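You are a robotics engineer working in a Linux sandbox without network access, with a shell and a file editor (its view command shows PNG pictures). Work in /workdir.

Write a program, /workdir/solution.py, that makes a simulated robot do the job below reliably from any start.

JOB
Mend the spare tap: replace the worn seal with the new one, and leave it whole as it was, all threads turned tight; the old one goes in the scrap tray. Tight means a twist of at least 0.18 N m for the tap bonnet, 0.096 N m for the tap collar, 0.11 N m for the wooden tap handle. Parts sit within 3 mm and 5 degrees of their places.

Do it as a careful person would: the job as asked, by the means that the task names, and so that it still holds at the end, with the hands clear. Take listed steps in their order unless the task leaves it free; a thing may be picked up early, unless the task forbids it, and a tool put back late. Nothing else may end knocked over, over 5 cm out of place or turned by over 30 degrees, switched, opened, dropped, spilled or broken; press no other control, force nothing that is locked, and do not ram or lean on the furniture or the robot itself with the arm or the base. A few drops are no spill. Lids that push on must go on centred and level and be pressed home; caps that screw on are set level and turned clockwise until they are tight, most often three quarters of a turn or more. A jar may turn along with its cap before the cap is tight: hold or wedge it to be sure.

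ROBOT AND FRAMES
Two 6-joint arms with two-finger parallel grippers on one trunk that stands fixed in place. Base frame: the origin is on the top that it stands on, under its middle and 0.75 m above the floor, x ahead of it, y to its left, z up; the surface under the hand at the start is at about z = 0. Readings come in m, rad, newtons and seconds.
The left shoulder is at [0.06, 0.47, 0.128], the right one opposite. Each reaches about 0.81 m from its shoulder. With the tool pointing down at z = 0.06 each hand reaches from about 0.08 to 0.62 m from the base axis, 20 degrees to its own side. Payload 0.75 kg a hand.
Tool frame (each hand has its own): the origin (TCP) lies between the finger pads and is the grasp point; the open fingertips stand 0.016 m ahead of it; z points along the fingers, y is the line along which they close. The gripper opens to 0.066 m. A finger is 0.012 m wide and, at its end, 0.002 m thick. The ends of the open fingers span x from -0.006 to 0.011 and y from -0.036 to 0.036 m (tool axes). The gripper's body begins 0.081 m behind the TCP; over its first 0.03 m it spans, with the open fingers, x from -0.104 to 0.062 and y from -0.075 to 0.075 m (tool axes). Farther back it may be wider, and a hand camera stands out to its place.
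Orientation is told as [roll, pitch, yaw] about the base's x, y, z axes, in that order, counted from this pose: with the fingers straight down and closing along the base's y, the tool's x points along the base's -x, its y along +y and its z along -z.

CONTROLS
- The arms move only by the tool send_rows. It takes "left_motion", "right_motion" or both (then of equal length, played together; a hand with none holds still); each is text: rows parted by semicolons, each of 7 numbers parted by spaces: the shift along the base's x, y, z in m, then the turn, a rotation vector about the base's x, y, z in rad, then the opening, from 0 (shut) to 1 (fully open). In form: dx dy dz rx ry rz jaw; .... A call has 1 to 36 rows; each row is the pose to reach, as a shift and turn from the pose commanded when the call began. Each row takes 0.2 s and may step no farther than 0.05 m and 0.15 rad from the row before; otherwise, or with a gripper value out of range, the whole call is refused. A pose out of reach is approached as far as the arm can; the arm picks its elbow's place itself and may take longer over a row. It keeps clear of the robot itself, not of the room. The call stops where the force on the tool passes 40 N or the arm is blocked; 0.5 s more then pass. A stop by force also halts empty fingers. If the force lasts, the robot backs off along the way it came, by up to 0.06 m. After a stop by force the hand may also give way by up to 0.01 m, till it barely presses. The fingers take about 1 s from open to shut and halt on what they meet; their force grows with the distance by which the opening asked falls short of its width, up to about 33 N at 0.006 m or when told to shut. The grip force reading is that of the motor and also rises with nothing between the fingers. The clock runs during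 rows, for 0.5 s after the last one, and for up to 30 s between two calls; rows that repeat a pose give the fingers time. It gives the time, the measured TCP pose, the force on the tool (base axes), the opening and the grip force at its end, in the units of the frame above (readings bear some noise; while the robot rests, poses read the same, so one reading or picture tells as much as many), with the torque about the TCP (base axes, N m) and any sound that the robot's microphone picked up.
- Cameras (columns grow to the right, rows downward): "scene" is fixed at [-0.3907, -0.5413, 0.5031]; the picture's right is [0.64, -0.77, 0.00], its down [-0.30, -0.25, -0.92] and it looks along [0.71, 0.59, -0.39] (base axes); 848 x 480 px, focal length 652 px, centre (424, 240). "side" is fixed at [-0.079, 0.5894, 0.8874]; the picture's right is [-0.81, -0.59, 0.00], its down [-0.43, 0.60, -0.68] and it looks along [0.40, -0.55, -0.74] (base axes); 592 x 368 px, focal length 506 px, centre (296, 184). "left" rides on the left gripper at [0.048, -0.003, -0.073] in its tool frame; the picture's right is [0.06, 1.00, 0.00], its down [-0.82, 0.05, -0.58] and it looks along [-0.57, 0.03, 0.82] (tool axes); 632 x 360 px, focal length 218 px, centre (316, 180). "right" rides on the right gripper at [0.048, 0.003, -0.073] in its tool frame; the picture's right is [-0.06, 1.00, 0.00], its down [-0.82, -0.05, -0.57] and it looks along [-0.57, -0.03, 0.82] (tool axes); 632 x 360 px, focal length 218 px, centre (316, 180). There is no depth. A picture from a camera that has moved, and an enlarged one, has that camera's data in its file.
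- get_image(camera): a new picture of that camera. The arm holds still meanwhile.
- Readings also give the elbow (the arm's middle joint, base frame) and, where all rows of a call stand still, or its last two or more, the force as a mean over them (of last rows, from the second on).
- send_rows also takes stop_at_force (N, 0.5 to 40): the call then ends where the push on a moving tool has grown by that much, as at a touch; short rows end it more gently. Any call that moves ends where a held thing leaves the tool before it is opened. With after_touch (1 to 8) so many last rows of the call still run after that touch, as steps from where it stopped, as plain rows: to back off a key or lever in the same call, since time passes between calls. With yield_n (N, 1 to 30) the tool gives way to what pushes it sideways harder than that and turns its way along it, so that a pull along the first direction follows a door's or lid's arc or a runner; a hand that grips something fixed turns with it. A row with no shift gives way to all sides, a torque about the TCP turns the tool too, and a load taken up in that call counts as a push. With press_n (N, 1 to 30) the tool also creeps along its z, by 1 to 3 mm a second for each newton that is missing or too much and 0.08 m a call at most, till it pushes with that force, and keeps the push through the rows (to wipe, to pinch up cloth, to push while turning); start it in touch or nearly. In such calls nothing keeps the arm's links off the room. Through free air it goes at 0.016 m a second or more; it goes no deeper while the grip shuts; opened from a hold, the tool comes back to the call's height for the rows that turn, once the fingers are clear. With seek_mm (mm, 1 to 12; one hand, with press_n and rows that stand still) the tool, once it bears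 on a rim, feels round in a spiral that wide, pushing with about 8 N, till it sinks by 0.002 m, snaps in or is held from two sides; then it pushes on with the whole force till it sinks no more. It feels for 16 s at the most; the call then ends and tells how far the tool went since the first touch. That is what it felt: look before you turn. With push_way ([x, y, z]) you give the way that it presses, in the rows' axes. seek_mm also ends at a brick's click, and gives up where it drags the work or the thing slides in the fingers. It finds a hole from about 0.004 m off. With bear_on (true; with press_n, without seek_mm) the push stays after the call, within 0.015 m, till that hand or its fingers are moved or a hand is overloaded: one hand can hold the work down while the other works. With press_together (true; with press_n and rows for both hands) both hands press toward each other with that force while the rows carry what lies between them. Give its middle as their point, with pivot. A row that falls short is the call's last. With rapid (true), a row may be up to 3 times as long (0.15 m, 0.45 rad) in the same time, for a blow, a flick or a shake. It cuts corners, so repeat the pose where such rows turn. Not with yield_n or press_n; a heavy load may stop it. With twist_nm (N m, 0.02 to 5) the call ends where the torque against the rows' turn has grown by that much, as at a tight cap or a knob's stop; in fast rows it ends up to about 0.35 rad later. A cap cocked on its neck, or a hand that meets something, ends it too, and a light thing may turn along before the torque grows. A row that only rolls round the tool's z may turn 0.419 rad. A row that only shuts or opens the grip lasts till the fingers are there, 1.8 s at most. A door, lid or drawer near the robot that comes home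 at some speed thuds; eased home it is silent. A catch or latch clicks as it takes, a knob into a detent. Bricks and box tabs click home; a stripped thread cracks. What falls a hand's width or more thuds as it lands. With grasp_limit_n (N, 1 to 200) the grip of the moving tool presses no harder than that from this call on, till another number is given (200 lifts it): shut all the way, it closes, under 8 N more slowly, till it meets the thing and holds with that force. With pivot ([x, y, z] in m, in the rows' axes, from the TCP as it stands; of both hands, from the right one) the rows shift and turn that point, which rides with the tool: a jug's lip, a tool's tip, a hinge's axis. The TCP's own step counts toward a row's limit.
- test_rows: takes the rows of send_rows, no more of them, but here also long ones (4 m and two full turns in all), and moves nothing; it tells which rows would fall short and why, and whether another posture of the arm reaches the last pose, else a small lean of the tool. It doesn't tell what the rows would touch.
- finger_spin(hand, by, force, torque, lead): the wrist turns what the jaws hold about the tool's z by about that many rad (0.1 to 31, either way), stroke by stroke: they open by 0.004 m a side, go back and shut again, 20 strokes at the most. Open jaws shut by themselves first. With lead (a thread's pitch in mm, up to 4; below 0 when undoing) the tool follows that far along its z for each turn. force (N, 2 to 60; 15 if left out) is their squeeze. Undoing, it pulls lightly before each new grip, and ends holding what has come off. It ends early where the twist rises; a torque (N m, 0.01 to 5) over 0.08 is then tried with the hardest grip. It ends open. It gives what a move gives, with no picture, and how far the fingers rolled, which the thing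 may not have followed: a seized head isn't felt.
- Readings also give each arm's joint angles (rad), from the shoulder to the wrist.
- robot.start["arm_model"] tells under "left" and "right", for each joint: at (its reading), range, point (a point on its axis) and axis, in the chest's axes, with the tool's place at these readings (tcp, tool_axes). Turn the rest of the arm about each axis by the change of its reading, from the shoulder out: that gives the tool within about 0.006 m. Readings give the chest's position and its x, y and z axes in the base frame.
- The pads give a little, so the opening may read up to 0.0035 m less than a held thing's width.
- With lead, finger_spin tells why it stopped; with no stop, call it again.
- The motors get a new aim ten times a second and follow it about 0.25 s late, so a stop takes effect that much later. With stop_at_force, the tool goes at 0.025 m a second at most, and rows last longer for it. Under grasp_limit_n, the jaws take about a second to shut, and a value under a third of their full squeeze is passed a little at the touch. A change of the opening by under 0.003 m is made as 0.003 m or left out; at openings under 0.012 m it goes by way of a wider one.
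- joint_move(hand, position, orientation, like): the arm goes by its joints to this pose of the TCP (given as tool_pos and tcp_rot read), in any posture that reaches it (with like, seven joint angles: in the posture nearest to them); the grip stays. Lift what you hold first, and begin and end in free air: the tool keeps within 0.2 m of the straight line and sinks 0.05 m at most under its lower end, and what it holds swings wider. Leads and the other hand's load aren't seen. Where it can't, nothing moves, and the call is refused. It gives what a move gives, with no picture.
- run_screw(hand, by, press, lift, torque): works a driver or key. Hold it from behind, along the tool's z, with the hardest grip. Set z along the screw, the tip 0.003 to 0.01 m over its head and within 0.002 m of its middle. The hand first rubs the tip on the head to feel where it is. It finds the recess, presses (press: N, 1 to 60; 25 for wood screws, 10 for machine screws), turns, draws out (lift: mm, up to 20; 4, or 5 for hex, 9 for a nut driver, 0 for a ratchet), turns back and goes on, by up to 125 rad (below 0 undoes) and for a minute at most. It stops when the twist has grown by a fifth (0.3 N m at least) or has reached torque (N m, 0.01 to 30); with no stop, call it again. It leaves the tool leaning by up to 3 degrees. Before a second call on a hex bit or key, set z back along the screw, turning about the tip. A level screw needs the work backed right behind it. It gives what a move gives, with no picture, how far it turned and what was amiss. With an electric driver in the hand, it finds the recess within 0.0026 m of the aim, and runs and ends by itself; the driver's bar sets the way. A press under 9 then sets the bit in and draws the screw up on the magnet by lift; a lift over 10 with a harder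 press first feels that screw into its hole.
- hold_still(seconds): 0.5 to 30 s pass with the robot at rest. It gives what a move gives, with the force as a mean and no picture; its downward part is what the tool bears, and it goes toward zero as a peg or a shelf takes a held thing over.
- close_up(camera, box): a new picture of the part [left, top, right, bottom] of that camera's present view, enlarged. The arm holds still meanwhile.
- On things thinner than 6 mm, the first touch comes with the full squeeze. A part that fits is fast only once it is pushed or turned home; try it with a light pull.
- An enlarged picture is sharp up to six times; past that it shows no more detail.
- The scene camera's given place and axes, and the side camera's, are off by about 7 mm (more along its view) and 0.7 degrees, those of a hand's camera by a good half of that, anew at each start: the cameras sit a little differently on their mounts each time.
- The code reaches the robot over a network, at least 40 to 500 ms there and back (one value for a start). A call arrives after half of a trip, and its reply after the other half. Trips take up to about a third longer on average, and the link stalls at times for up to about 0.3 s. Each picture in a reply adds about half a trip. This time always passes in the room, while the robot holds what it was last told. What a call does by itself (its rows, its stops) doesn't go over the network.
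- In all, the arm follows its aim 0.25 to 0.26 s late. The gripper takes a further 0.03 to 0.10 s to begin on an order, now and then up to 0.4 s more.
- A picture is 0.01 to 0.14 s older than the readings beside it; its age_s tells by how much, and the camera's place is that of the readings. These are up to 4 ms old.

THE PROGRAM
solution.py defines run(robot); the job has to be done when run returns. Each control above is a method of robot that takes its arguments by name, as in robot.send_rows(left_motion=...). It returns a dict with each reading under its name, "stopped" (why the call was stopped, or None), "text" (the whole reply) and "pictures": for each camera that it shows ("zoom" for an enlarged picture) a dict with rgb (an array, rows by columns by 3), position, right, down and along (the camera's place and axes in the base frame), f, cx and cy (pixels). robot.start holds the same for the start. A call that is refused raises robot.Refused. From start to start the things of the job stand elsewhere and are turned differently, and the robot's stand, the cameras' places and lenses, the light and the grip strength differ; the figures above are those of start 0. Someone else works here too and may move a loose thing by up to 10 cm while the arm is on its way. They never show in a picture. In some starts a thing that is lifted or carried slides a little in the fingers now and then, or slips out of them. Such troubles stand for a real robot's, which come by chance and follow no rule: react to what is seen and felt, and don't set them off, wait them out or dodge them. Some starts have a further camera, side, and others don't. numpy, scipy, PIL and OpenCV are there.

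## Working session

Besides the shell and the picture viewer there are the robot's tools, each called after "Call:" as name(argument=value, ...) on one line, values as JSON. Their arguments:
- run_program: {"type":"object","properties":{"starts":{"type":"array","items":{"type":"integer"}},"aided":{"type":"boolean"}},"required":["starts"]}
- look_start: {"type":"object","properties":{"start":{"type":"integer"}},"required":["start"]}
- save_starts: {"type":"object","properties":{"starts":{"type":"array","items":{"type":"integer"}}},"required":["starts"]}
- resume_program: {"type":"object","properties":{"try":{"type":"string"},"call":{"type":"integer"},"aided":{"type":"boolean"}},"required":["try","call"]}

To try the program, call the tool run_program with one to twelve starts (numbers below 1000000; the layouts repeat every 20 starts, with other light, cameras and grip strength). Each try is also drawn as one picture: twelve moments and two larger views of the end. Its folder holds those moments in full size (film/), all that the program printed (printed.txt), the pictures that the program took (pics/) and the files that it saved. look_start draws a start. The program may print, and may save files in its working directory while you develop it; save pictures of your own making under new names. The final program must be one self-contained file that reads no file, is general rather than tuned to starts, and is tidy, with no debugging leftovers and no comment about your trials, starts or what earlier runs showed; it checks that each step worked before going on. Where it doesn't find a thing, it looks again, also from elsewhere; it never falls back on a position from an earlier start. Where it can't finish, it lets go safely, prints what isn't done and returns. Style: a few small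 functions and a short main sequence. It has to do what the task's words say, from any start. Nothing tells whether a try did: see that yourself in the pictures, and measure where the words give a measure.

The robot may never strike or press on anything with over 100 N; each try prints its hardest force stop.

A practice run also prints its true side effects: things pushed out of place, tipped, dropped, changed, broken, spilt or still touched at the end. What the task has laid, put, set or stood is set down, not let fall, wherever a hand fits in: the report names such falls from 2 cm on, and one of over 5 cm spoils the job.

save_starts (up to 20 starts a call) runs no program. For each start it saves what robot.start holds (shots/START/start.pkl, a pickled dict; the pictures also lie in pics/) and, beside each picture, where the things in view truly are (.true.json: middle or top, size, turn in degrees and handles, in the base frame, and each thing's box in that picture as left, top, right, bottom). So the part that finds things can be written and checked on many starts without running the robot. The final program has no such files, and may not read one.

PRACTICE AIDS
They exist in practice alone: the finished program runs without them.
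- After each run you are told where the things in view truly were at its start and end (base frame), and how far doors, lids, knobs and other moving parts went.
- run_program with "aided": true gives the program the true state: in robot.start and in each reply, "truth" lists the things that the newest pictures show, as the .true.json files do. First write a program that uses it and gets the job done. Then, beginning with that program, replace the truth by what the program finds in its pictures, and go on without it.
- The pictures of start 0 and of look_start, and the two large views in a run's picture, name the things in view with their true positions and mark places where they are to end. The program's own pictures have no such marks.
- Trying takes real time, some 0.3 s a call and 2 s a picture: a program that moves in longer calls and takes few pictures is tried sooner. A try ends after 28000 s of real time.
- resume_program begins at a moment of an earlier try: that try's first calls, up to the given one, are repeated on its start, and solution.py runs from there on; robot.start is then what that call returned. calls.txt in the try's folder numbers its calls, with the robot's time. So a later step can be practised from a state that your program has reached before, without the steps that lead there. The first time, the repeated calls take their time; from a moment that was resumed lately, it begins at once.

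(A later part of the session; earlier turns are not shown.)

```bash
cd /workdir; wc -l dev/*.py dev/*.sh; cat dev/core.py
```

```text
  108 dev/ba.py
   33 dev/ba2.py
   44 dev/ba3.py
    7 dev/c.py
   82 dev/calib.py
  236 dev/core.py
  108 dev/dbg.py
   28 dev/exp.py
  558 dev/job.py
   23 dev/lib0.py
   89 dev/maps.py
   15 dev/moves.py
   62 dev/off.py
    8 dev/res.py
    9 dev/sv.py
   72 dev/vision.py
    3 dev/build.sh
    2 dev/emb.sh
    2 dev/lg.sh
 1489 total
import itertools
from dataclasses import dataclass

import cv2
import numpy as np
from scipy.optimize import least_squares
from scipy.spatial.transform import Rotation

UP = np.array([0., 0., 1.])
DOWN = np.diag([-1., 1., -1.])
STANDING = np.eye(3)
FINGERTIPS = np.array([0.0034, 0, 0.016])
SPAN = 0.066
JOINTS = [0, 1, 3, 4, 5, 6]
LEAN = 0.014
GAIN, EXTRA = 0.8, 0.8
LAG = np.array([1.5, 11.5, 6.0]) / 1000


class Trouble(Exception):
    """A step did not work."""


def rot(vector):
    return Rotation.from_rotvec(vector).as_matrix()


def vec(matrix):
    return Rotation.from_matrix(matrix).as_rotvec()


def norm(v):
    return np.linalg.norm(v, axis=-1)


def unit(v):
    return v / (norm(v)[..., None] + 1e-12)


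def at(place, z):
    return np.array([place[0], place[1], z])


def heading(angle):
    return np.stack([np.cos(angle), np.sin(angle), 0 * angle], -1)


def upright(yaw):
    return rot(yaw * UP) @ DOWN


def camera_axes(picture):
    return Rotation.from_matrix(np.array([picture[k] for k in ("right", "down", "along")]).T).as_matrix()


class View:
    def __init__(self, picture, place=None, axes=None):
        self.rgb, self.f = picture["rgb"], picture["f"]
        self.centre = np.array([picture["cx"], picture["cy"]]) - 0.5
        self.place = np.array(picture["position"]) if place is None else place
        self.axes = camera_axes(picture) if axes is None else axes

    def pixel(self, points):
        seen = (points - self.place) @ self.axes
        return seen[..., :2] / np.maximum(seen[..., 2:], 1e-3) * self.f + self.centre

    def ray(self, pixel):
        flat = (np.asarray(pixel) - self.centre) / self.f
        return np.concatenate([flat, np.ones_like(flat[..., :1])], -1) @ self.axes.T

    def on_level(self, pixel, z):
        ray = self.ray(pixel)
        return self.place + ray * (z - self.place[2]) / np.minimum(ray[..., 2:], -1e-3)

    def scale(self, point):
        return self.f / ((point - self.place) @ self.axes[:, 2])

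    def shows(self, points):
        """Which points lie in the picture and are not hidden by the fingers."""
        pixels, (place, axes) = self.pixel(points), self.tool
        eye, rays = (self.place - place) @ axes, (points - self.place) @ axes
        _, y, z = np.moveaxis(eye + rays * eye[0] / np.maximum(-rays[..., :1], eye[0]), -1, 0)
        hidden = (abs(y) > self.gap / 2) & (z < 0.035)
        return ((pixels > 0) & (pixels < np.array(self.rgb.shape[1::-1]) - 1)).all(-1) & ~hidden

    def box(self, points, margin):
        """The part of the picture that holds some points, with a margin in m around them."""
        size, pixels = np.array(self.rgb.shape[1::-1]), self.pixel(points)
        room = margin * self.scale(points)[:, None]
        low, high = (pixels - room).min(0), (pixels + room).max(0)
        half = size * np.clip(((high - low) / size).max() / 2, 1 / 12, 1 / 2)
        middle = np.clip((low + high) / 2, half, size - half)
        return [int(round(v)) for v in (*(middle - half), *(middle + half))]


class Arm:
    def __init__(self, robot, side):
        self.robot, self.side, self.reply = robot, side, robot.start
        self.model = robot.start["arm_model"][side]
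        self.chest = np.array(robot.start["chest position"])
        self.shoulder = self.chest + self.model["point"][1]
        self.errors = np.zeros(13)
        self.lead = np.zeros(3)
        self.stopped = ""
        self.sign = 1 if side == "right" else -1
        self.jaw = 1.0
        self.aim = -UP
        self.picture = robot.start["pictures"][side]
        place, axes = self.reading()
        self.mount = axes.T @ (self.picture["position"] - place), axes.T @ camera_axes(self.picture)

    def get(self, name):
        return np.array(self.reply[f"{self.side}_{name}"])

    def reading(self):
        return self.get("tool_pos"), Rotation.from_euler("xyz", self.get("tcp_rot")).as_matrix() @ DOWN

    def jacobian(self):
        turn, shift, columns = np.eye(3), np.zeros(3), []
        change = self.get("joint angles") - self.model["at"]
        for k in JOINTS:
            axis, point = np.array(self.model["axis"][k]), self.chest + self.model["point"][k]
            columns.append([*np.cross(turn @ axis, self.get("tool_pos") - turn @ point - shift), *turn @ axis])
            step = rot(axis * change[k])
            turn, shift = turn @ step, shift + turn @ (point - step @ point)
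        return np.array(columns).T

    def corrected(self, place, axes, jacobian):
        sag = np.cross(UP, axes[:, 2]) @ jacobian[3:] * [0, 0, 0, 1, 1, 0]
        twist = jacobian @ (self.errors[:6] + self.errors[12] * sag)
        return place + twist[:3], rot(twist[3:]) @ axes

    def pose(self):
        return self.corrected(*self.reading(), self.jacobian())

    def camera(self, place, axes):
        return place + axes @ (self.mount[0] + self.errors[6:9]), axes @ self.mount[1] @ rot(self.errors[9:12])

    def view(self, picture, jacobian):
        axes = camera_axes(picture) @ self.mount[1].T
        tool = self.corrected(picture["position"] - axes @ self.mount[0], axes, jacobian)
        view = View(picture, *self.camera(*tool))
        view.tool, view.gap = tool, self.get("finger_gap")
        return view

    def look(self, points=None, margin=0.0):
        if points is None:
            picture = self.picture = self.robot.get_image(camera=self.side)["pictures"][self.side]
        else:
            box = View(self.picture, *self.camera(*self.pose())).box(points, margin)
            picture = self.robot.close_up(camera=self.side, box=box)["pictures"]["zoom"]
        return self.view(picture, self.jacobian())

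    def send(self, rows, **options):
        """Play rows of shift and turn, and keep track of the commanded pose."""
        place, angles = self.get("tool_pos"), self.get("joint angles")
        text = "; ".join(" ".join(f"{v:.5f}" for v in (*row, self.jaw)) for row in rows)
        self.reply = self.robot.send_rows(**{self.side + "_motion": text}, **options)
        self.stopped = self.reply["stopped"] or ""
        reset = "measured one" in self.stopped or "out of reach" in self.reply["text"]
        self.aim = self.reading()[1][:, 2] if reset else rot(rows[-1][3:]) @ self.aim
        moved = (self.get("joint angles") - angles)[JOINTS[:3]]
        lead = self.lead + self.joint_steps(place + rows[-1][:3] - self.get("tool_pos"))
        sliding = np.clip(np.minimum(abs(moved), np.sign(moved) * (lead - self.lead + moved)) / 0.015, 0, 1)
        lead += sliding * (np.sign(moved) * LAG - lead)
        if "press_n" in options:
            lead = LAG * np.clip(moved / 0.01, -1, 1)
        self.lead = np.zeros(3) if self.stopped else np.clip(lead, -LAG - 0.01, LAG + 0.01)
        if self.stopped and "asked" not in self.stopped:
            raise Trouble(self.stopped.split(": ", 1)[-1].split(";")[0])
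        if self.jaw == 0 and not self.holds():
            raise Trouble("the fingers are empty")

    def holds(self):
        return self.jaw == 0 and self.get("finger_gap") > 0.012

    def grip(self, gap):
        self.jaw = gap / SPAN
        self.send([np.zeros(6)])

    def wrist(self):
        return self.get("joint angles")[6]

    def roll(self, to, pace=0.41, about=0.0, wait=0, **options):
        """Roll the wrist to an angle, round a line that lies `about` off the TCP along the tool's x."""
        angle, offset = to - self.wrist(), about * self.pose()[1][:, 0]
        shares = np.r_[[0] * wait, np.linspace(0, 1, int(abs(angle) / pace) + 2)[1:]]
        try:
            self.send([np.r_[offset - rot(s * angle * self.aim) @ offset, s * angle * self.aim] for s in shares], **options)
        except self.robot.Refused:
            if pace < 0.15:
                raise
            self.roll(to, 0.149, about, min(wait, 1), **options)

    def joint_steps(self, shift):
        return np.linalg.lstsq(self.jacobian()[:3, :3], shift, rcond=0.02)[0]

    def shift(self, shift, turn=(0, 0, 0), pace=0.03, **options):
        twist = np.r_[shift, turn]
        count = int(max(norm(twist[:3]) / pace, norm(twist[3:]) / 0.14)) + 1
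        self.send([twist * (k + 1) / count for k in range(count)], **options)

    def off(self, place, axes):
        now, turned = self.pose()
        return np.r_[place - now, vec(axes @ turned.T)]

    def go(self, place, axes, **options):
        self.shift(*np.split(self.off(place, axes), 2), **options)

    def nudge(self, twist, lean=LEAN, **options):
        """A small step. The shoulder sticks most, so it rests where a slight lean of the hand does as well."""
        jacobian, weights = self.jacobian(), np.array([1, 1, 1, 0.01, 0.01, 0.01])
        steps = np.linalg.lstsq(jacobian * weights[:, None] * [1, 0, 1, 1, 1, 1], twist * weights, rcond=1e-4)[0]
        if norm((jacobian @ steps - twist)[3:5]) > lean:
            steps = np.linalg.lstsq(jacobian, twist, rcond=0.01)[0]
        way, share = np.sign(steps[:3]), np.minimum(abs(steps[:3]) / 0.003, 1)
        extra = way * np.maximum(LAG - way * self.lead, 0) * share - self.lead * (share < 0.01)
        steps = GAIN * steps + EXTRA * np.r_[extra, 0, 0, 0]
        self.shift(*np.split(jacobian @ steps, 2), pace=0.01, **options)

    def relax(self):
        """Bring the command to where the arm is, so that it pushes on nothing."""
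        self.shift(*np.split(-self.jacobian()[:, :3] @ self.lead, 2))

    def settle(self, place, axes, within=0.0007, tries=8):
        """Nudge the tool till it is at a pose and at rest."""
        before = self.off(place, axes)
        for _ in range(tries):
            twist = self.off(place, axes)
            resting, before = abs(twist[2] - before[2]) < 2 * within + 0.001, twist
            if resting and norm(twist[:3] * [1, 1, 0.6]) < within and norm(twist[3:5]) < 1.3 * LEAN:
                return
            self.nudge(twist)

    def bearing(self, place):
        return np.arctan2(place[1] - self.shoulder[1], place[0] - self.shoulder[0])
```

```bash
cd /workdir; cat dev/vision.py
```

```text
def half_way(shape):
    return (shape[0][0][1] + shape[0][-1][1]) / 2000


def outline(shape, eye):
    """Short pieces (middles and spans, m) of the edges that a turned shape shows to an eye, in the shape's own frame."""
    profile, rims, eye = np.array(shape[0], float), shape[1], eye * 1000
    toward, far = np.arctan2(eye[1], eye[0]), max(norm(eye[:2]), 1e-6)
    (r, z), (dr, dz) = profile[:-1].T, np.diff(profile, axis=0).T
    grazing = np.arccos(np.clip((r + dr / (dz + 1e-9) * (eye[2] - z)) / far, -1, 1))
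    grazing = np.r_[np.pi * (eye[2] < z[0]), grazing, np.pi * (eye[2] > profile[-1, 1])]
    lines = []
    for k, side in itertools.product(range(len(r)), (-1, 1)):
        if 0 < grazing[k + 1] < np.pi:
            radii, heights = np.linspace(profile[k], profile[k + 1], int(dz[k] / 1.5) + 2).T
            lines.append(radii[:, None] * heading(toward + side * grazing[k + 1]) + heights[:, None] * UP)
    arcs = [(*corner, *sorted(grazing[k:k + 2])) for k, corner in enumerate(profile) if tuple(corner) not in rims]
    for (radius, height, first, last), side in itertools.product(arcs + [(*rim, 0, np.pi) for rim in rims], (-1, 1)):
        angles = toward + side * np.linspace(first, last, int((last - first) * radius) + 1)
        lines.append(radius * heading(angles) + height * UP)
    points = np.concatenate([(line[1:] + line[:-1]) / 2 for line in lines])
    spans = np.concatenate([np.diff(line, axis=0) for line in lines])
    probes = points[:, None] + unit(eye - points)[:, None] * np.geomspace(0.7, 100, 24)[:, None]
    hidden = (norm(probes[..., :2]) < np.interp(probes[..., 2], profile[:, 1], profile[:, 0], 0, 0) - 0.1).any(1)
    return points[~hidden] / 1000, spans[~hidden] / 1000


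def edge_field(view, blur):
    """Direction of the colour edges as a doubled angle, weighted by how clear they are."""
    smooth = cv2.GaussianBlur(np.sqrt(view.rgb.astype(np.float32) + 10), (0, 0), blur)
    gx, gy = (cv2.Sobel(smooth, -1, k, 1 - k) * blur / 8 for k in (1, 0))
    field = np.dstack([(gx * gx - gy * gy).sum(2), (2 * gx * gy).sum(2)])
    size = np.sqrt(norm(field))[..., None] + 1e-6
    return (field / size / (size + 0.15)).astype(np.float32)


def sample(image, pixels):
    return cv2.remap(image, pixels.astype(np.float32), None, cv2.INTER_LINEAR)


def edge_match(view, field, shape, poses, axes):
    """How well a shape's outline lies on the edges, from 0 to 1, for poses given as place of its middle and small tilt."""
    middle, half = poses[:, :3].mean(0), half_way(shape)
    points, spans = outline(shape, (view.place - middle) @ axes + half * UP)
    points, spans = (points - half * UP) @ axes.T, spans @ axes.T
    pixels = view.pixel(middle + points)
    u, v = (view.pixel(middle + points + spans) - pixels).T
    length = np.hypot(u, v) + 1e-9
    weight = view.shows(middle + points) / length
    found = sample(field, view.pixel(poses[:, None, :3] + points + np.cross(poses[:, None, 3:], points)))
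    return found.reshape(len(poses), -1) @ (np.c_[v * v - u * u, -2 * u * v] * weight[:, None]).ravel() / (weight @ length ** 2 + 1)


def fit(views, shape, guess, span, axes=STANDING, lean=0.0):
    """Foot, axes and score of a shape that lies within span (x, y, z) of a guess and may be tilted a little from its axes."""
    span, random, half = np.array(span, float), np.random.default_rng(0), half_way(shape)
    step, middle = max(0.001, span.max() / 18, lean * half), guess + half * axes[:, 2]
    counts = 2 * np.ceil(span / step / [1, 1, 2]).astype(int) + 1
    poses = np.stack(np.meshgrid(*map(np.linspace, middle - span, middle + span, counts), 0, 0, 0), -1).reshape(-1, 6)
    for size in np.geomspace(step, 0.0001, 4):
        fields = [edge_field(view, max(0.9, 0.35 * size * view.scale(middle))) for view in views]
        jitter = np.r_[np.eye(6)[:3] * np.r_[span > 0, 0, 0, 0], np.c_[np.zeros((2, 3)), axes.T[:2]] * lean / step] * size / 2
        for _ in range(3):
            scores = np.mean([edge_match(view, field, shape, poses, axes) for view, field in zip(views, fields)], 0)
            best = poses[np.argsort(-scores)[:12]]
            steps = random.normal(size=(300, 12)) @ (best - best[0]) / 3 + random.normal(size=(300, 5)) @ jitter * random.random((300, 1))
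            poses = np.r_[best[:1], best[0] + steps]
            poses[:, :3] = np.clip(poses[:, :3], middle - span - step, middle + span + step)
    axes = rot(best[0, 3:]) @ axes
    return best[0, :3] - half * axes[:, 2], axes, scores.max()
```

```bash
cd /workdir; cat dev/calib.py dev/maps.py
```

```text
def features(view):
    mask = np.full(view.rgb.shape[:2], 255, np.uint8)
    cv2.fillPoly(mask, np.array([[[0, 165], [275, 110], [200, 360], [0, 360]],
                                 [[632, 155], [365, 108], [440, 360], [632, 360]]]), 0)
    sift = cv2.SIFT_create(1200, contrastThreshold=0.01, enable_precise_upscale=True)
    points, marks = sift.detectAndCompute(cv2.cvtColor(view.rgb, cv2.COLOR_RGB2GRAY), mask)
    flat = (np.array([p.pt for p in points]) - view.centre) / view.f
    return np.c_[flat, np.ones(len(flat))], np.sqrt(marks / marks.sum(1, keepdims=True))


def pair_up(views):
    found, pairs = [features(view) for view in views], []
    for i, j in itertools.combinations(range(len(views)), 2):
        near = cv2.BFMatcher().knnMatch(found[i][1], found[j][1], k=2)
        good = np.array([(a.queryIdx, a.trainIdx) for a, b in near if a.distance < 0.7 * b.distance])
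        if len(good) >= 20:
            a, b = found[i][0][good[:, 0]], found[j][0][good[:, 1]]
            _, kept = cv2.findEssentialMat(a[:, :2], b[:, :2], np.eye(3), cv2.USAC_MAGSAC, 0.999, 1 / views[i].f)
            if kept is not None and kept.sum() >= 15:
                pairs.append((i, j, a[kept.ravel() > 0], b[kept.ravel() > 0]))
    return pairs


def ray_gaps(first, second, a, b):
    a, b, base = a @ first.axes.T, b @ second.axes.T, second.place - first.place
    slopes = np.c_[(np.cross(b, base) @ first.axes)[:, :2], (np.cross(base, a) @ second.axes)[:, :2]]
    return first.f * (np.cross(a, b) @ base) / norm(slopes)


SURVEY = [(0.75, 0.36, 0.32, 0.0, 0.0, 0.0), (0.40, 0.30, 0.33, 0.45, -0.25, 0.3), (0.55, 0.18, 0.31, 0.1, -0.45, -0.6),
          (1.10, 0.18, 0.34, 0.3, 0.0, -0.2), (1.40, 0.30, 0.31, -0.3, -0.3, 0.2), (1.35, 0.46, 0.32, 0.3, -0.4, -0.7),
          (1.15, 0.43, 0.30, 0.0, 0.1, 0.0), (1.05, 0.52, 0.33, 0.5, -0.1, 0.3), (1.05, 0.34, 0.31, -0.2, -0.45, 1.1),
          (0.80, 0.24, 0.30, -0.15, 0.2, 0.7), (0.50, 0.22, 0.36, 0.2, -0.3, 1.2), (0.55, 0.38, 0.32, 0.15, -0.1, 1.6),
          (0.80, 0.32, 0.31, 0.4, 0.25, 0.6), (0.95, 0.27, 0.31, 0.0, 0.0, 0.2)]
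FINGER_EDGES = np.array([[[18.1, -24], [12.1, 0]], [[8.1, 16], [-1.3, 16]], [[-1.3, 16], [-5.8, -9]]]) / 1000
SPREAD = np.array([1e-4, .02, .02, .03, .03, .05, .005, .005, .005, .005, .005, .005, .005])


def sweep(arm):
    """Pictures of the arm's half of the table from many sides, each with the arm's Jacobian."""
    shots = []
    arm.grip(SPAN)
    for bearing, reach, z, roll, pitch, yaw in SURVEY:
        arm.go(at(arm.shoulder + reach * heading(arm.sign * bearing), z),
               rot([arm.sign * roll, pitch, 0]) @ upright(arm.sign * yaw))
        arm.look()
        shots.append((arm.picture, arm.jacobian()))
    return shots


def fingertips_seen(view, field):
    """The middles of the open fingers' ends in the tool's frame, and the pixels where a map of edges shows them."""
    shifts = np.stack(np.meshgrid(*[np.arange(-12, 12, 0.2)] * 2), -1).reshape(-1, 1, 2)
    tips, pixels = FINGERTIPS + [[0, -SPAN / 2, 0], [0, SPAN / 2, 0]], []
    for tip in tips:
        score = 0
        for first, last in view.pixel(np.insert(FINGER_EDGES, 1, tip[1], axis=2)):
            u, v = unit(last - first)
            score = score + sample(field, np.linspace(first, last, 14)[1:-1] + shifts).sum(1) @ [v * v - u * u, -2 * u * v]
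        pixels.append(view.pixel(tip) + shifts[score.argmax(), 0])
    return tips, np.array(pixels)


def calibrate(arm, shots):
    """Find the errors of the joints and of the camera's mount that make the pictures agree with each other and with the fingers."""
    pairs = pair_up([arm.view(*shot) for shot in shots])
    field = np.mean([edge_field(View(picture), 1.1) for picture, _ in shots], 0)

    def own_view():
        return View(shots[0][0], *arm.camera(np.zeros(3), np.eye(3)))

    def misfit(scaled, weight):
        arm.errors = scaled * SPREAD
        views = [arm.view(*shot) for shot in shots]
        gaps = np.concatenate([ray_gaps(views[i], views[j], a, b) for i, j, a, b in pairs]) / 0.4
        return np.r_[np.sign(gaps) * np.sqrt(np.log1p(gaps ** 2)), scaled, weight * (own_view().pixel(tips) - pixels).ravel()]

    for weight in (0, 30, 30, 30):
        tips, pixels = fingertips_seen(own_view(), field)
        arm.errors = least_squares(misfit, arm.errors / SPREAD, args=[weight]).x * SPREAD


CELL = 0.002
GROUND = np.stack(np.meshgrid(np.arange(-0.05, 0.7, CELL), np.arange(-0.75, 0.75, CELL), indexing="ij"), -1)


def ground_map(views, z):
    """A picture from straight above of what lies at height z: the median of all views, black where unseen."""
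    points, layers = np.dstack([GROUND, np.full(GROUND.shape[:2], z)]), []
    for view in views:
        rays = points - view.place
        seen = view.shows(points) & (norm(rays[..., :2]) < -1.4 * rays[..., 2])
        layers.append(np.where(seen[..., None], sample(view.rgb, view.pixel(points)), np.uint16(999)))
    layers = np.sort(layers, 0)
    count = (layers < 999).sum(0)
    return (np.take_along_axis(layers, count[None] // 2, 0)[0] * (count > 1)).astype(np.uint8)


def blurred(image, size):
    return cv2.GaussianBlur(image.astype(np.float32), (0, 0), size / CELL)


def away(place):
    return norm(GROUND - place[:2])


def under(image, points):
    """What a map shows at some places."""
    return sample(image, (points[None, :, 1::-1] - GROUND[0, 0, ::-1]) / CELL)[0]


def peaks(score, count=1, apart=0.03):
    """The places of the highest values of a map, some way apart."""
    places = []
    for _ in range(count):
        places.append(at(GROUND.reshape(-1, 2)[score.argmax()], 0))
        score = np.where(away(places[-1]) > apart, score, -np.inf)
    return places


def tint(colours):
    """Colour without its brightness; a camera's cast only shifts it."""
    logs = np.log(colours + 10.0)
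    return logs - logs.mean(-1, keepdims=True)


def table_colour(arm, ground):
    return np.median(ground[ground.any(2) & (away(arm.shoulder + [0.28, 0, 0]) < 0.15)], 0)


def bare(colours, table):
    return norm(tint(colours) - tint(table)) < 0.08


def clearance(arm, ground):
    """How far it is from each place to anything that is not bare table."""
    free = blurred(bare(ground, table_colour(arm, ground)) & ground.any(2), 0.003) > 0.5
    return cv2.distanceTransform(free.astype(np.uint8), cv2.DIST_L2, 5) * CELL


def dark_plates(arm, ground):
    """Where the tap's stand may be: broad patches, no brighter than the table and neither green nor brown."""
    table = table_colour(arm, ground)
    plate = ground.any(2) & (norm(tint(ground) - tint(table) - [0.075, -0.12, 0.045]) < 0.07) & (ground[..., 1] < 1.4 * table[1])
    return peaks(blurred(plate & (away(arm.shoulder) > 0.13), 0.045) * (away(arm.shoulder) < 0.65), 3, 0.05)


def yellow_tray(arm, views):
    ground = ground_map(views, 0.02)
    yellow = (tint(ground) - tint(table_colour(arm, ground))) @ [0.7, 0, -0.7] > 0.42
    patches = cv2.findContours(cv2.dilate(yellow.astype(np.uint8), np.ones((3, 3))), cv2.RETR_EXTERNAL, cv2.CHAIN_APPROX_SIMPLE)[0]
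    for (column, row), size, _ in map(cv2.minAreaRect, sorted(patches, key=cv2.contourArea, reverse=True)):
        if np.allclose(np.sort(size) * CELL, [0.108, 0.138], atol=0.025):
            return at(GROUND[round(row), round(column)], 0.004)
    raise Trouble("the tray is not to be seen")


def red_specks(views):
    """A map that is high at small red things, on the table or as high as a peg."""
    reds = [(ground_map(views, z) @ [1, -1.3, 0]).clip(0) for z in (0.008, 0.03)]
    return np.max([blurred(red, 0.005) - blurred(red, 0.025) for red in reds], 0)


def new_specks(before, after, size):
    """A map that is high at round things of about a size that one ground map shows and an earlier one does not."""
    old, new = (np.dstack([tint(ground), 0.4 * np.log(ground[..., 1:2] + 10.0)]) for ground in (before, after))
    change = blurred(norm(new - old) * (blurred(before.any(2) & after.any(2), 0.004) > 0.99), size)
    xx, xy, yy = (cv2.Sobel(change, -1, *order) * (size / CELL) ** 2 for order in ((2, 0), (1, 1), (0, 2)))
    return np.tanh(4 * (-(xx + yy) / 2 - np.hypot((xx - yy) / 2, xy)))
```

```bash
cd /workdir; sed -n 1,420p dev/job.py
```

```text
@dataclass(eq=False)
class Part:
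    """Shape is a turned profile and its visible rims, in mm. Seat is the height of its foot on the tap, grasp that of the
    fingertips over its foot, room the opening that passes it freely, and twist the torque it is tightened with."""
    name: str
    shape: tuple
    seat: float
    grasp: float
    width: float
    room: float
    thread: float = 0.0
    pitch: float = 0.0
    twist: float = 0.0


RING = [(11.25, 0), (11.25, 5.6), (10.95, 6)], [(10.95, 6), (4.6, 6)]
TAP = ([(10, 96), (10, 104), (10.8, 104), (10.8, 111), (10.3, 112), (3.75, 112), (3.75, 130), (4, 130), (4, 138),
        (3, 139.5), (3, 150.8), (2, 152)], [(10.3, 112), (2, 152)])
WORN = Part("worn seal", RING, 0.112, 0.002, 0.0225, 0.042)
SEAL = Part("new seal", RING, 0.112, 0.002, 0.0225, 0.042)
WASHER = Part("washer", RING, 0.118, 0.002, 0.0225, 0.042)
BONNET = Part("bonnet", ([(16.7, 0), (16.7, 17), (15.8, 18), (16, 21), (15.3, 22)], [(15.3, 22), (4.75, 22)]),
              0.106, 0.004, 0.034, 0.052, thread=0.0045, pitch=0.0015, twist=0.32)
COLLAR = Part("collar", ([(11.7, 0), (11.7, 11), (11.25, 12)], [(11.25, 12), (4.4, 12)]),
              0.134, 0.002, 0.024, 0.044, thread=0.00375, pitch=0.00125, twist=0.18)
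HANDLE = Part("handle", ([(9.6, 0), (9.6, 12), (10.05, 20), (11.6, 40), (13.4, 60), (14.5, 72), (15, 80), (13.8, 87), (7.9, 93)],
                         [(7.9, 93), (9.6, 12)]), 0.146, 0.024, 0.029, 0.064, thread=0.0045, pitch=0.001, twist=0.2)
HAND = np.array([(x, y, -0.081) for x in (-0.104, -0.05, 0, 0.062) for y in (-0.075, 0, 0.075)]
                + [(0, -0.04, -0.03), (0, 0.04, -0.03), (-0.04, 0, -0.18), (0.04, 0, -0.18)])
STEM_TOP, TRAVEL, HIGH, STROKE = 0.152, 0.205, 0.3, 2.5
SEEN, ATTEMPTS = 0.28, 8


class Worker(Arm):
    """An arm with what it knows of the things, in its own frame. The list of parts on the tap is shared."""

    def __init__(self, robot, side, stack):
        super().__init__(robot, side)
        self.stack, self.places = stack, {}
        self.tap, self.level, self.tray = None, np.inf, None
        self.first = self.ground = self.red = None
        self.held = None            # foot and axes of the part in the hand, in the tool's frame
        self.near = None            # where the hand was when the present step last went wrong
        self.tried = []             # closing directions that have failed on the present part


def stacked(parts):
    """The shape of the tap with these parts on it."""
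    profile, rims = TAP
    for part in parts:
        own, own_rims = ([(r, z + 1000 * part.seat) for r, z in points] for points in part.shape)
        (_, low), (_, high) = own[0], own[-1]
        radii, heights = np.transpose(profile)
        below = [p for p in profile if p[1] < low] + [(np.interp(low - 0.01, heights, radii), low)]
        above = [p for p in profile if p[1] > high]
        profile = below + own + [(np.interp(high + 0.01, heights, radii), high)] * bool(above) + above
        rims = rims + own_rims
    return profile, rims


def lying(own):
    return own[2, 2] < 0.7


# Moving about

def level(arm):
    axes = arm.pose()[1]
    return upright(np.arctan2(-axes[0, 1], axes[1, 1]))


def tilted(yaw, lean):
    return rot(-lean * heading(yaw + np.pi / 2)) @ upright(yaw)


def travel(arm, place, axes):
    """Rise, swing round close to the shoulder, and reach out again."""
    (now, turned), height = arm.pose(), max(place[2], TRAVEL)
    if now[2] < TRAVEL - 0.005:
        arm.go(at(now, TRAVEL), turned)
    if abs(arm.wrist()) > 0.2 and turned[2, 2] < -0.99:
        arm.roll(0)
    if abs(arm.bearing(now) - arm.bearing(place)) > 0.3 or norm(arm.off(place, axes)[3:]) > 1:
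        for point in (now, place):
            arm.go(at(arm.shoulder + 0.25 * heading(arm.bearing(point)), height), upright(arm.bearing(point)))
    for point in (at(place, height), place):
        if norm(arm.off(point, axes)) > 0.015:
            arm.go(point, axes)


def home(arm):
    travel(arm, at(arm.shoulder + [0.22, 0, 0], HIGH + 0.02), upright(0))


def slide(arm, place, axes, step=0.004):
    """Go straight up or down in short corrected steps."""
    for _ in range(40):
        twist = arm.off(place, axes)
        if abs(twist[2]) < 0.001:
            return
        twist[2] = np.clip(twist[2], -step, step)
        arm.nudge(twist, lean=0)
        if np.sign(twist[2]) * arm.get("force")[2] < -18:
            break
    raise Trouble("something is in the way")


def strain(arm, place, axes):
    """How hard a pose is for the arm: too far off, or with the tool in line with the forearm."""
    wrist = place - 0.2 * axes[:, 2] - arm.shoulder
    slope = np.arcsin(unit(wrist)[2]) - np.arccos(min(norm(wrist) / 0.606, 1))
    forearm = np.cos(slope) * unit(at(wrist, 0)) + np.sin(slope) * UP
    return 100 * max(norm(wrist) - 0.55, 0) + 3 * max(0.4 - np.arccos(forearm @ axes[:, 2]), 0)


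def crowding(arm, part, free, place, axes):
    """How much is in the way of the hand at a pose: the tap, the standing handle, and whatever lies under the fingers."""
    hand = place + HAND @ axes.T
    posts = [(arm.tap, 0.075, 0.17)] + [(foot, 0.03, 0.11) for other, foot in arm.places.items() if other is HANDLE]
    hits = sum(((radius - norm((hand - post)[:, :2])) * (hand[:, 2] < top)).max().clip(0) for post, radius, top in posts)
    fingers = np.array([(x, side * (part.room / 2 + y), 0) for x in (-0.006, 0.006) for y in (-0.003, 0.004) for side in (-1, 1)])
    return 30 * hits + (under(free, place + (FINGERTIPS + fingers) @ axes.T) == 0).mean() + 0.15 * (under(free, hand) == 0).mean()


# Finding things

def enlarged(arm, shape, guess, span, own=STANDING):
    radii, heights = np.transpose(shape[0]) / 1000
    return arm.look(guess + heights[:, None] * own[:, 2], radii.max() + span)


def sight(arm, shape, guess, span=0.004, depth=0.0, own=STANDING, earlier=()):
    """Where a shape is near a guess, from an enlarged picture."""
    place, _, score = fit([enlarged(arm, shape, guess, span, own), *earlier], shape, guess, [span, span, depth], own)
    if score < SEEN:
        raise Trouble("not seen where it should be")
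    return place


def overlook(arm, shape, guess, span):
    """Two enlarged pictures of a place, from high up and from two sides."""
    target, views = guess + half_way(shape) * UP, []
    reach, bearing = max(norm((target - arm.shoulder)[:2]) - 0.15, 0.2), arm.sign * min(arm.sign * arm.bearing(target), 1.25)
    for side in (-0.06, 0.06):
        eye = at(arm.shoulder + reach * heading(bearing + side / reach), HIGH + 0.01)
        along = unit(target - 0.015 * heading(bearing) - eye)
        across = unit(np.cross(heading(bearing), along))
        arm.go(eye, np.c_[np.cross(across, along), across, along])
        views.append(enlarged(arm, shape, guess, span))
    return views


def colour_fits(arm, view, part, foot, own=STANDING):
    """The three rings have one shape. Set against the table, one is red, one light and one dark."""
    rim = foot + (0.0015 * UP + 0.0102 * heading(np.linspace(0, 2 * np.pi, 40))) @ own.T
    colours, table = sample(view.rgb, view.pixel(rim)[None])[0], table_colour(arm, arm.ground)
    red = np.percentile((tint(colours) - tint(table)) @ [1, -1, 0], 80) > 0.5
    light = np.percentile(colours[:, 1], 60) > min(1.12 * table[1], 235)
    return bool(part.thread) or part is (SEAL if red else WASHER if light else WORN)


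def find_tap(arm, part):
    """Find the tap and, if a step has gone wrong, see whether the part is on it."""
    rest = [other for other in arm.stack if other is not part]
    for guess in [arm.tap] * (arm.tap is not None) + dark_plates(arm, arm.ground):
        views = overlook(arm, stacked(rest + [part]), guess, 0.035)
        place, _, score = max((fit(views, stacked(parts), guess, [0.035, 0.035, 0.006]) for parts in (rest, rest + [part])),
                              key=lambda found: found[2])
        if score > SEEN - 0.02:
            seat = place + (part.seat + part.thread / 2) * UP
            foot, _, score = fit(views, part.shape, seat, [0.002, 0.002, 0.006 + part.thread / 2])
            on = score > SEEN and abs(foot - seat)[2] < 0.003 + part.thread / 2 and colour_fits(arm, views[0], part, foot)
            if arm.near is not None:
                arm.stack[:] = rest + [part] * bool(on)
            return at(place, place[2] if np.isinf(arm.level) else arm.level)
    raise Trouble("the tap is not to be seen")


def stance(views, part, guess, span):
    """Foot, axes and score of a part near a place on the table, standing or on its side."""
    found = [fit(views, part.shape, guess + 0.012 * UP, [span, span, 0.016])]
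    if found[0][2] < 0.55:
        for yaw in np.linspace(0, 2 * np.pi, 24, endpoint=False):
            own = rot(yaw * UP) @ rot([0, np.pi / 2, 0])
            foot = guess + (0.002 + part.width / 2) * UP - half_way(part.shape) * own[:, 2]
            found.append(fit(views, part.shape, foot, [span, span, 0.008], own, 0.1))
        foot, own, _ = max(found, key=lambda pose: pose[2])
        found.append(fit(views, part.shape, foot, [0.002] * 3, own, 0.1))
    return max(found, key=lambda pose: pose[2])


def find_loose(arm, part):
    """Look closely at the small things that are new on the table, or red, till one of them is the part."""
    score = arm.red if part is SEAL else new_specks(arm.first, arm.ground, 0.4 * part.width)
    for place in arm.places.values():
        score = score * (away(place) > 0.022)
    if arm.near is not None:
        score = score * np.exp(-away(arm.near) / 0.12)
    guesses = [(guess, max(0.02, 1.2 * half_way(part.shape))) for guess in peaks(score * (away(arm.shoulder) < 0.68), 4)]
    best = None, None, SEEN + 0.08
    home(arm)
    for guess, span in guesses + [(at(arm.near, 0), 0.05)] if arm.near is not None else guesses:
        views = overlook(arm, part.shape, guess, span + half_way(part.shape))
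        foot, own, match = stance(views, part, guess, span)
        if match > best[2] and colour_fits(arm, views[0], part, foot, own):
            best = foot, own, match
        if best[2] > 0.5:
            break
    if best[0] is None:
        raise Trouble("not found")
    return best[:2]


def take_stock(arm, part):
    """Map the arm's half of the table, and forget where the part was unless it is on the tap."""
    shots = sweep(arm)
    if arm.first is None:
        calibrate(arm, shots)
    views = [arm.view(*shot) for shot in shots]
    arm.ground, arm.red = ground_map(views, 0.006), red_specks(views)
    if arm.first is None:
        arm.first = arm.ground
    if part is WORN:
        arm.tray = yellow_tray(arm, views)
    arm.places.pop(part, None)
    arm.tap = find_tap(arm, part)


def free_spot(arm, part):
    """A bare place in front of the shoulder. The tall handle stands farther out, clear of the hand's way to the rest."""
    room = clearance(arm, arm.ground)
    for other, place in arm.places.items():
        room = np.minimum(room, away(place) - 0.09 * (HANDLE in (part, other)))
    wish = arm.shoulder + [0.43 if part is HANDLE else 0.24, 0, 0]
    return peaks(np.minimum(room, 0.07) - 0.1 * away(wish))[0]


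# Taking parts

def grasp_place(part, foot, axes, own=STANDING):
    """Where the TCP goes to hold a part. Leaning fingers hold it with their lower corner; a lying handle by its thick end."""
    half, corner = half_way(part.shape), 0.0027 * np.clip(-axes[2, 0] / 0.3, -1, 1)
    point = max(half, 2 * half - 0.018) * own[:, 2] - 0.006 * UP if lying(own) else part.grasp * own[:, 2]
    return foot + point - axes @ (FINGERTIPS + [corner, 0, 0])


def best_axes(arm, part, foot, own):
    """The way to hold the tool that suits the part, the arm and what is near."""
    bearing, free = arm.bearing(foot), clearance(arm, arm.ground)
    if part in arm.stack:
        turns, leans = [0], np.arange(0, 0.75, 0.05) if part is WORN else [0]
    elif lying(own):
        turns, leans = [np.clip(np.angle(complex(*own[:2, 2]) / np.exp(1j * bearing)), -2.9, 2.9)], np.arange(-0.4, 0.6, 0.1)
    else:
        turns, leans = np.linspace(-2.6, 2.6, 27), [-0.45, -0.25, 0, 0.25, 0.45, 0.65]

    def cost(option):
        (turn, lean), axes = option, tilted(bearing + option[0], option[1])
        place = grasp_place(part, foot, axes, own)
        return (0.05 * abs(turn) + 0.4 * abs(lean + 0.3 * lying(own)) + sum(0.5 * (axes[:, 1] @ old) ** 8 for old in arm.tried)
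                + strain(arm, place + 0.05 * UP, axes) + (part not in arm.stack) * crowding(arm, part, free, place, axes))

    turn, lean = min(itertools.product(turns, leans), key=cost)
    return tilted(bearing + turn, lean)


def centre(arm, part, foot, axes, own):
    """Bring the open fingers round a part, and return where it is."""
    for _ in range(4):
        arm.settle(grasp_place(part, foot, axes, own), axes, within=0.0009)
        foot = sight(arm, part.shape, foot, 0.004, 0.002 if part.thread else 0, own)
        if norm(arm.off(grasp_place(part, foot, axes, own), axes)[:3] * [1, 1, 0.6]) < 0.0013:
            break
    return foot


def clasp(arm, part, foot, axes, own=STANDING):
    """Centre the fingers on a part and shut them, afresh if the hand has crept up or down meanwhile."""
    for _ in range(3):
        arm.grip(part.width + 0.01)
        foot = centre(arm, part, foot, axes, own)
        arm.grip(0)
        if abs(arm.off(grasp_place(part, foot, axes, own), axes)[2]) < (0.004 if part.thread else 0.002):
            break
    arm.relax()
    place, axes = arm.pose()
    arm.held = (foot - place) @ axes, axes.T @ own
    return foot


def approach(arm, part, foot, axes, own):
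    """Look at a part from two places over it and go down to it; the standing handle is met from the side."""
    mounted, tall = part in arm.stack, part is HANDLE and not lying(own)
    clear = (0.085 if tall else STEM_TOP + 0.014 - part.seat if mounted else 0.04) * UP
    short = 0.05 * at(axes[:, 0], 0) * tall
    side = (-1) ** (len(arm.tried) + 1) if mounted else np.sign((foot - arm.tap) @ axes[:, 1])
    arm.grip(part.room)
    travel(arm, grasp_place(part, foot, axes, own) + short + clear + (0.045 * side * axes[:, 1] + 0.015 * UP) * (not tall), axes)
    if mounted:
        foot = sight(arm, stacked(arm.stack), arm.tap, 0.028, 0.008) + part.seat * UP
    foot = sight(arm, part.shape, foot, 0.003 if mounted else 0.014, 0.006, own)
    aside = enlarged(arm, part.shape, foot, 0.004, own)
    arm.go(grasp_place(part, foot, axes, own) + short + clear * (0.4 if tall else 1), axes)
    foot = sight(arm, part.shape, foot, 0.005, 0.005, own, [aside])
    arm.settle(grasp_place(part, foot, axes, own) + short + clear * (not tall), axes, within=0.002)
    if mounted or tall:
        arm.go(grasp_place(part, foot, axes, own), axes, pace=0.015)
    else:
        slide(arm, grasp_place(part, foot, axes, own) + 0.002 * UP, axes, 0.007)
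    return foot


def comes_away(arm):
    """Whether the held part follows a light pull."""
    height = arm.pose()[0][2]
    arm.send([np.zeros(6)] * 14, press_n=2, push_way=[0, 0, 1])
    return arm.pose()[0][2] > height + 0.004


def unscrew(arm, part, foot):
    """Turn a part off stroke by stroke. The push on it keeps the loose stand from sliding."""
    rise, risen = part.pitch * STROKE / np.pi, foot[2] - part.seat - arm.tap[2]
    for stroke in range(1, 12):
        arm.grip(part.width + 0.01)
        arm.roll(STROKE, about=FINGERTIPS[0])
        foot = clasp(arm, part, foot, level(arm)) + rise * UP
        arm.roll(-STROKE, about=FINGERTIPS[0], wait=3, press_n=6)
        if risen + stroke * rise > part.thread and comes_away(arm):
            return
    raise Trouble("it does not come off")


def lift_off(arm, axes):
    """Draw the held part up till its foot is clear of the stem."""
    place, now = arm.pose()
    slide(arm, place + max(arm.tap[2] + STEM_TOP + 0.008 - (place + now @ arm.held[0])[2], 0) * UP, axes)


def pick(arm, part):
    """Take a part off the tap, or up from where it lies."""
    mounted = part in arm.stack
    if mounted or part in arm.places:
        foot, own = arm.tap + part.seat * UP if mounted else arm.places.pop(part), STANDING
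    else:
        foot, own = find_loose(arm, part)
    axes = best_axes(arm, part, foot, own)
    arm.tried.append(axes[:, 1])
    foot = approach(arm, part, foot, axes, own)
    if mounted and part.thread:
        arm.level = min(arm.level, foot[2] - part.seat)
        arm.tap = at(foot, arm.level)
        unscrew(arm, part, foot)
        axes = level(arm)
    else:
        foot = clasp(arm, part, foot, axes, own)
    if mounted:
        lift_off(arm, axes)
        arm.stack.remove(part)
    else:
        slide(arm, grasp_place(part, foot, axes, own) + 0.014 * UP, axes)
    arm.tried.clear()


# Putting parts down

def in_hand(arm, part):
    """See how the part sits between the fingers now."""
    place, axes = arm.pose()
    guess, own = place + axes @ arm.held[0], axes @ arm.held[1]
    view = enlarged(arm, part.shape, guess, 0.008, own)
    foot, own, score = fit([view], part.shape, guess, [0.007] * 3, own, 0.04 * (part is HANDLE))
    if score > SEEN:
        arm.held = (foot - place) @ axes, axes.T @ own
    return score > SEEN


def askew(arm):
    """The lean of the tool that would stand the held part upright."""
    x, _, z = arm.held[1][:, 2]
    return np.arctan2(-x, -z)


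def touch_down(arm):
    """Lower the hand till a second light push gets it no farther."""
    for _ in range(4):
        height = arm.pose()[0][2]
        arm.shift(-0.026 * UP, pace=0.002, stop_at_force=5)
        if arm.pose()[0][2] > height - 0.0015:
            return


def righting_axes(arm, part, spot):
    """How to hold the tool so that the part, let go, settles on its foot. Large leans go sideways, where the wrist is free."""
    slack = max(np.arctan2(part.width / 2, half_way(part.shape)) - 0.35, 0)
    lean = askew(arm) - np.clip(askew(arm), -slack, slack)
    lean *= lean < (1.45 if part is HANDLE else 0.8)
    return tilted(arm.bearing(spot) + arm.sign * np.pi / 2 * (lean > 0.35), lean)


def resting_place(arm, part, spot, axes):
    """Where the TCP is when the held part touches down at a spot."""
    (radii, heights), slope = np.transpose(part.shape[0]) / 1000, (axes @ arm.held[1])[2, 2]
    return spot + (radii * np.sqrt(max(1 - slope ** 2, 0)) - heights * slope).max() * UP - axes @ arm.held[0]


def set_down(arm, part, spot):
    """Stand the held part at a spot, and return where it is seen then."""
    axes = righting_axes(arm, part, spot)
    travel(arm, resting_place(arm, part, spot, axes) + 0.04 * UP, axes)
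    in_hand(arm, part)
    axes = righting_axes(arm, part, spot)
    arm.settle(resting_place(arm, part, spot, axes) + 0.012 * UP, axes, within=0.002)
    touch_down(arm)
    place, axes = arm.pose()
    if (place - resting_place(arm, part, spot, axes))[2] > 0.009:
        raise Trouble("something lies where it was to go")
    arm.grip(part.width + 0.014)
    arm.grip(part.room)
```

```bash
cd /workdir; sed -n 420,560p dev/job.py
```

```text
    arm.grip(part.room)
    return sight(arm, part.shape, at(place + axes @ arm.held[0], spot[2]), 0.014, 0.007)


def park(arm, part):
    arm.places[part] = set_down(arm, part, free_spot(arm, part))


def check_tray(arm, place, radius):
    """From over a place in the tray, no bare table may show round it."""
    travel(arm, at(place, TRAVEL), upright(arm.bearing(place)))
    view, points = arm.look(), place + radius * heading(np.linspace(0, 2 * np.pi, 60))
    colours = sample(view.rgb, view.pixel(points)[None])[0]
    if (bare(colours, table_colour(arm, arm.ground)) & view.shows(points)).mean() > 0.1:
        raise Trouble("the tray is not where it was")


def scrap(arm, part):
    check_tray(arm, arm.tray, 0.04)
    check_tray(arm, set_down(arm, part, arm.tray), 0.02)


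def lower_on(arm, part):
    """Thread the held part over the stem, down to its seat or to where its thread begins."""
    over, bearing = arm.tap + (STEM_TOP + 0.01) * UP, arm.bearing(arm.tap)
    travel(arm, grasp_place(part, over + 0.01 * UP, upright(bearing)) - 0.04 * heading(bearing), upright(bearing))
    arm.roll(-STROKE)
    axes, shape = level(arm), stacked(arm.stack)
    arm.settle(grasp_place(part, over, axes) - 0.022 * axes[:, 0], axes, within=0.002)
    arm.tap = sight(arm, shape, sight(arm, shape, arm.tap, 0.016), 0.002)
    if not in_hand(arm, part) or abs(askew(arm)) > 0.07:
        raise Trouble("it has turned in the fingers")
    held = axes @ arm.held[0]
    arm.settle(arm.tap + (STEM_TOP + 0.008) * UP - held, axes, within=0.002)
    arm.settle(arm.tap + (STEM_TOP + 0.003) * UP - held, axes, within=0.0005)
    slide(arm, arm.tap + (part.seat + part.thread + 0.001) * UP - held, axes, 0.003)


def turn_in(arm, part, pace):
    """One clockwise stroke under a light push. True once the part resists with its full twist."""
    while arm.wrist() < STROKE - 0.1:
        arm.roll(min(arm.wrist() + 32 * pace, STROKE), pace=pace, about=FINGERTIPS[0], wait=3, press_n=5, twist_nm=0.1)
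        twists = []
        while (twists or arm.stopped) and len(twists) < 14 and arm.wrist() < STROKE + 0.3:
            arm.send([np.r_[0, 0, 0, 0.025 * arm.aim]])
            twists.append(arm.get("torque")[2])
            if len(twists) > 1 and np.mean(twists[-2:]) > part.twist:
                return True
    return False


def screw_on(arm, part):
    rise, foot = part.pitch * STROKE / np.pi, arm.tap + (part.seat + part.thread) * UP
    for stroke in range(1, 10):
        if turn_in(arm, part, 0.3 if (stroke + 1) * rise < part.thread else 0.07):
            return
        if stroke == 1 and comes_away(arm):
            raise Trouble("its thread does not take")
        arm.grip(part.width + 0.01)
        arm.roll(-STROKE, about=FINGERTIPS[0])
        foot = clasp(arm, part, foot - rise * UP, level(arm))
    raise Trouble("it does not get tight")


def mount(arm, part):
    if abs(askew(arm)) > 0.07:
        park(arm, part)
        pick(arm, part)
    lower_on(arm, part)
    if part.thread:
        screw_on(arm, part)
    arm.grip(part.width + 0.014)
    seat = arm.tap + part.seat * UP
    if sight(arm, part.shape, seat, depth=part.thread)[2] > seat[2] + 0.002:
        raise Trouble("it is not down on its seat")
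    arm.stack.append(part)
    arm.grip(part.room)


# The job

def let_go(arm, part):
    """Empty the hand: what is fast on the tap stays there, anything else is set down. Then draw the arm back."""
    if arm.holds():
        place, axes = arm.pose()
        foot = place + axes @ FINGERTIPS - part.grasp * UP - arm.tap
        if norm(foot[:2]) > 0.04 or not 0.09 < foot[2] < STEM_TOP + 0.004:
            park(arm, part)
        elif comes_away(arm):
            lift_off(arm, axes)
            park(arm, part)
    arm.grip(part.room)
    home(arm)


def persist(arm, step, part):
    """Carry a step out; if it goes wrong, empty the hand, see where everything is now, and begin it again."""
    arm.near = None
    for attempt in range(ATTEMPTS):
        try:
            if attempt:
                let_go(arm, part)
            if attempt or arm.first is None:
                take_stock(arm, part)
            pick(arm, part)
            step(arm, part)
            return True
        except (Trouble, arm.robot.Refused) as trouble:
            print(f"{part.name}: {trouble}")
            if arm.pose()[0][2] < HIGH - 0.04:
                arm.near = arm.pose()[0]
    return False


def finish(arm, part):
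    """Get an arm out of the way with an empty hand."""
    for _ in range(3):
        try:
            return let_go(arm, part)
        except (Trouble, arm.robot.Refused) as trouble:
            print(f"{arm.side} arm: {trouble}")


def run(robot):
    stack = [WORN, WASHER, BONNET, COLLAR, HANDLE]
    left, right = Worker(robot, "left", stack), Worker(robot, "right", stack)
    steps = [(right, park, part) for part in (HANDLE, COLLAR, BONNET, WASHER)] + [(left, scrap, WORN)]
    steps += [(right, mount, part) for part in (SEAL, WASHER, BONNET, COLLAR, HANDLE)]
    finish(left, WORN)
    finish(right, HANDLE)
    while steps:
        arm, step, part = steps[0]
        left.tap = right.tap
        if not persist(arm, step, part):
            print("Not done:", "; ".join(f"{step.__name__} the {part.name}" for _, step, part in steps))
            return finish(arm, part)
        steps.pop(0)
        if not steps or steps[0][0] is not arm:
            finish(arm, part)
```

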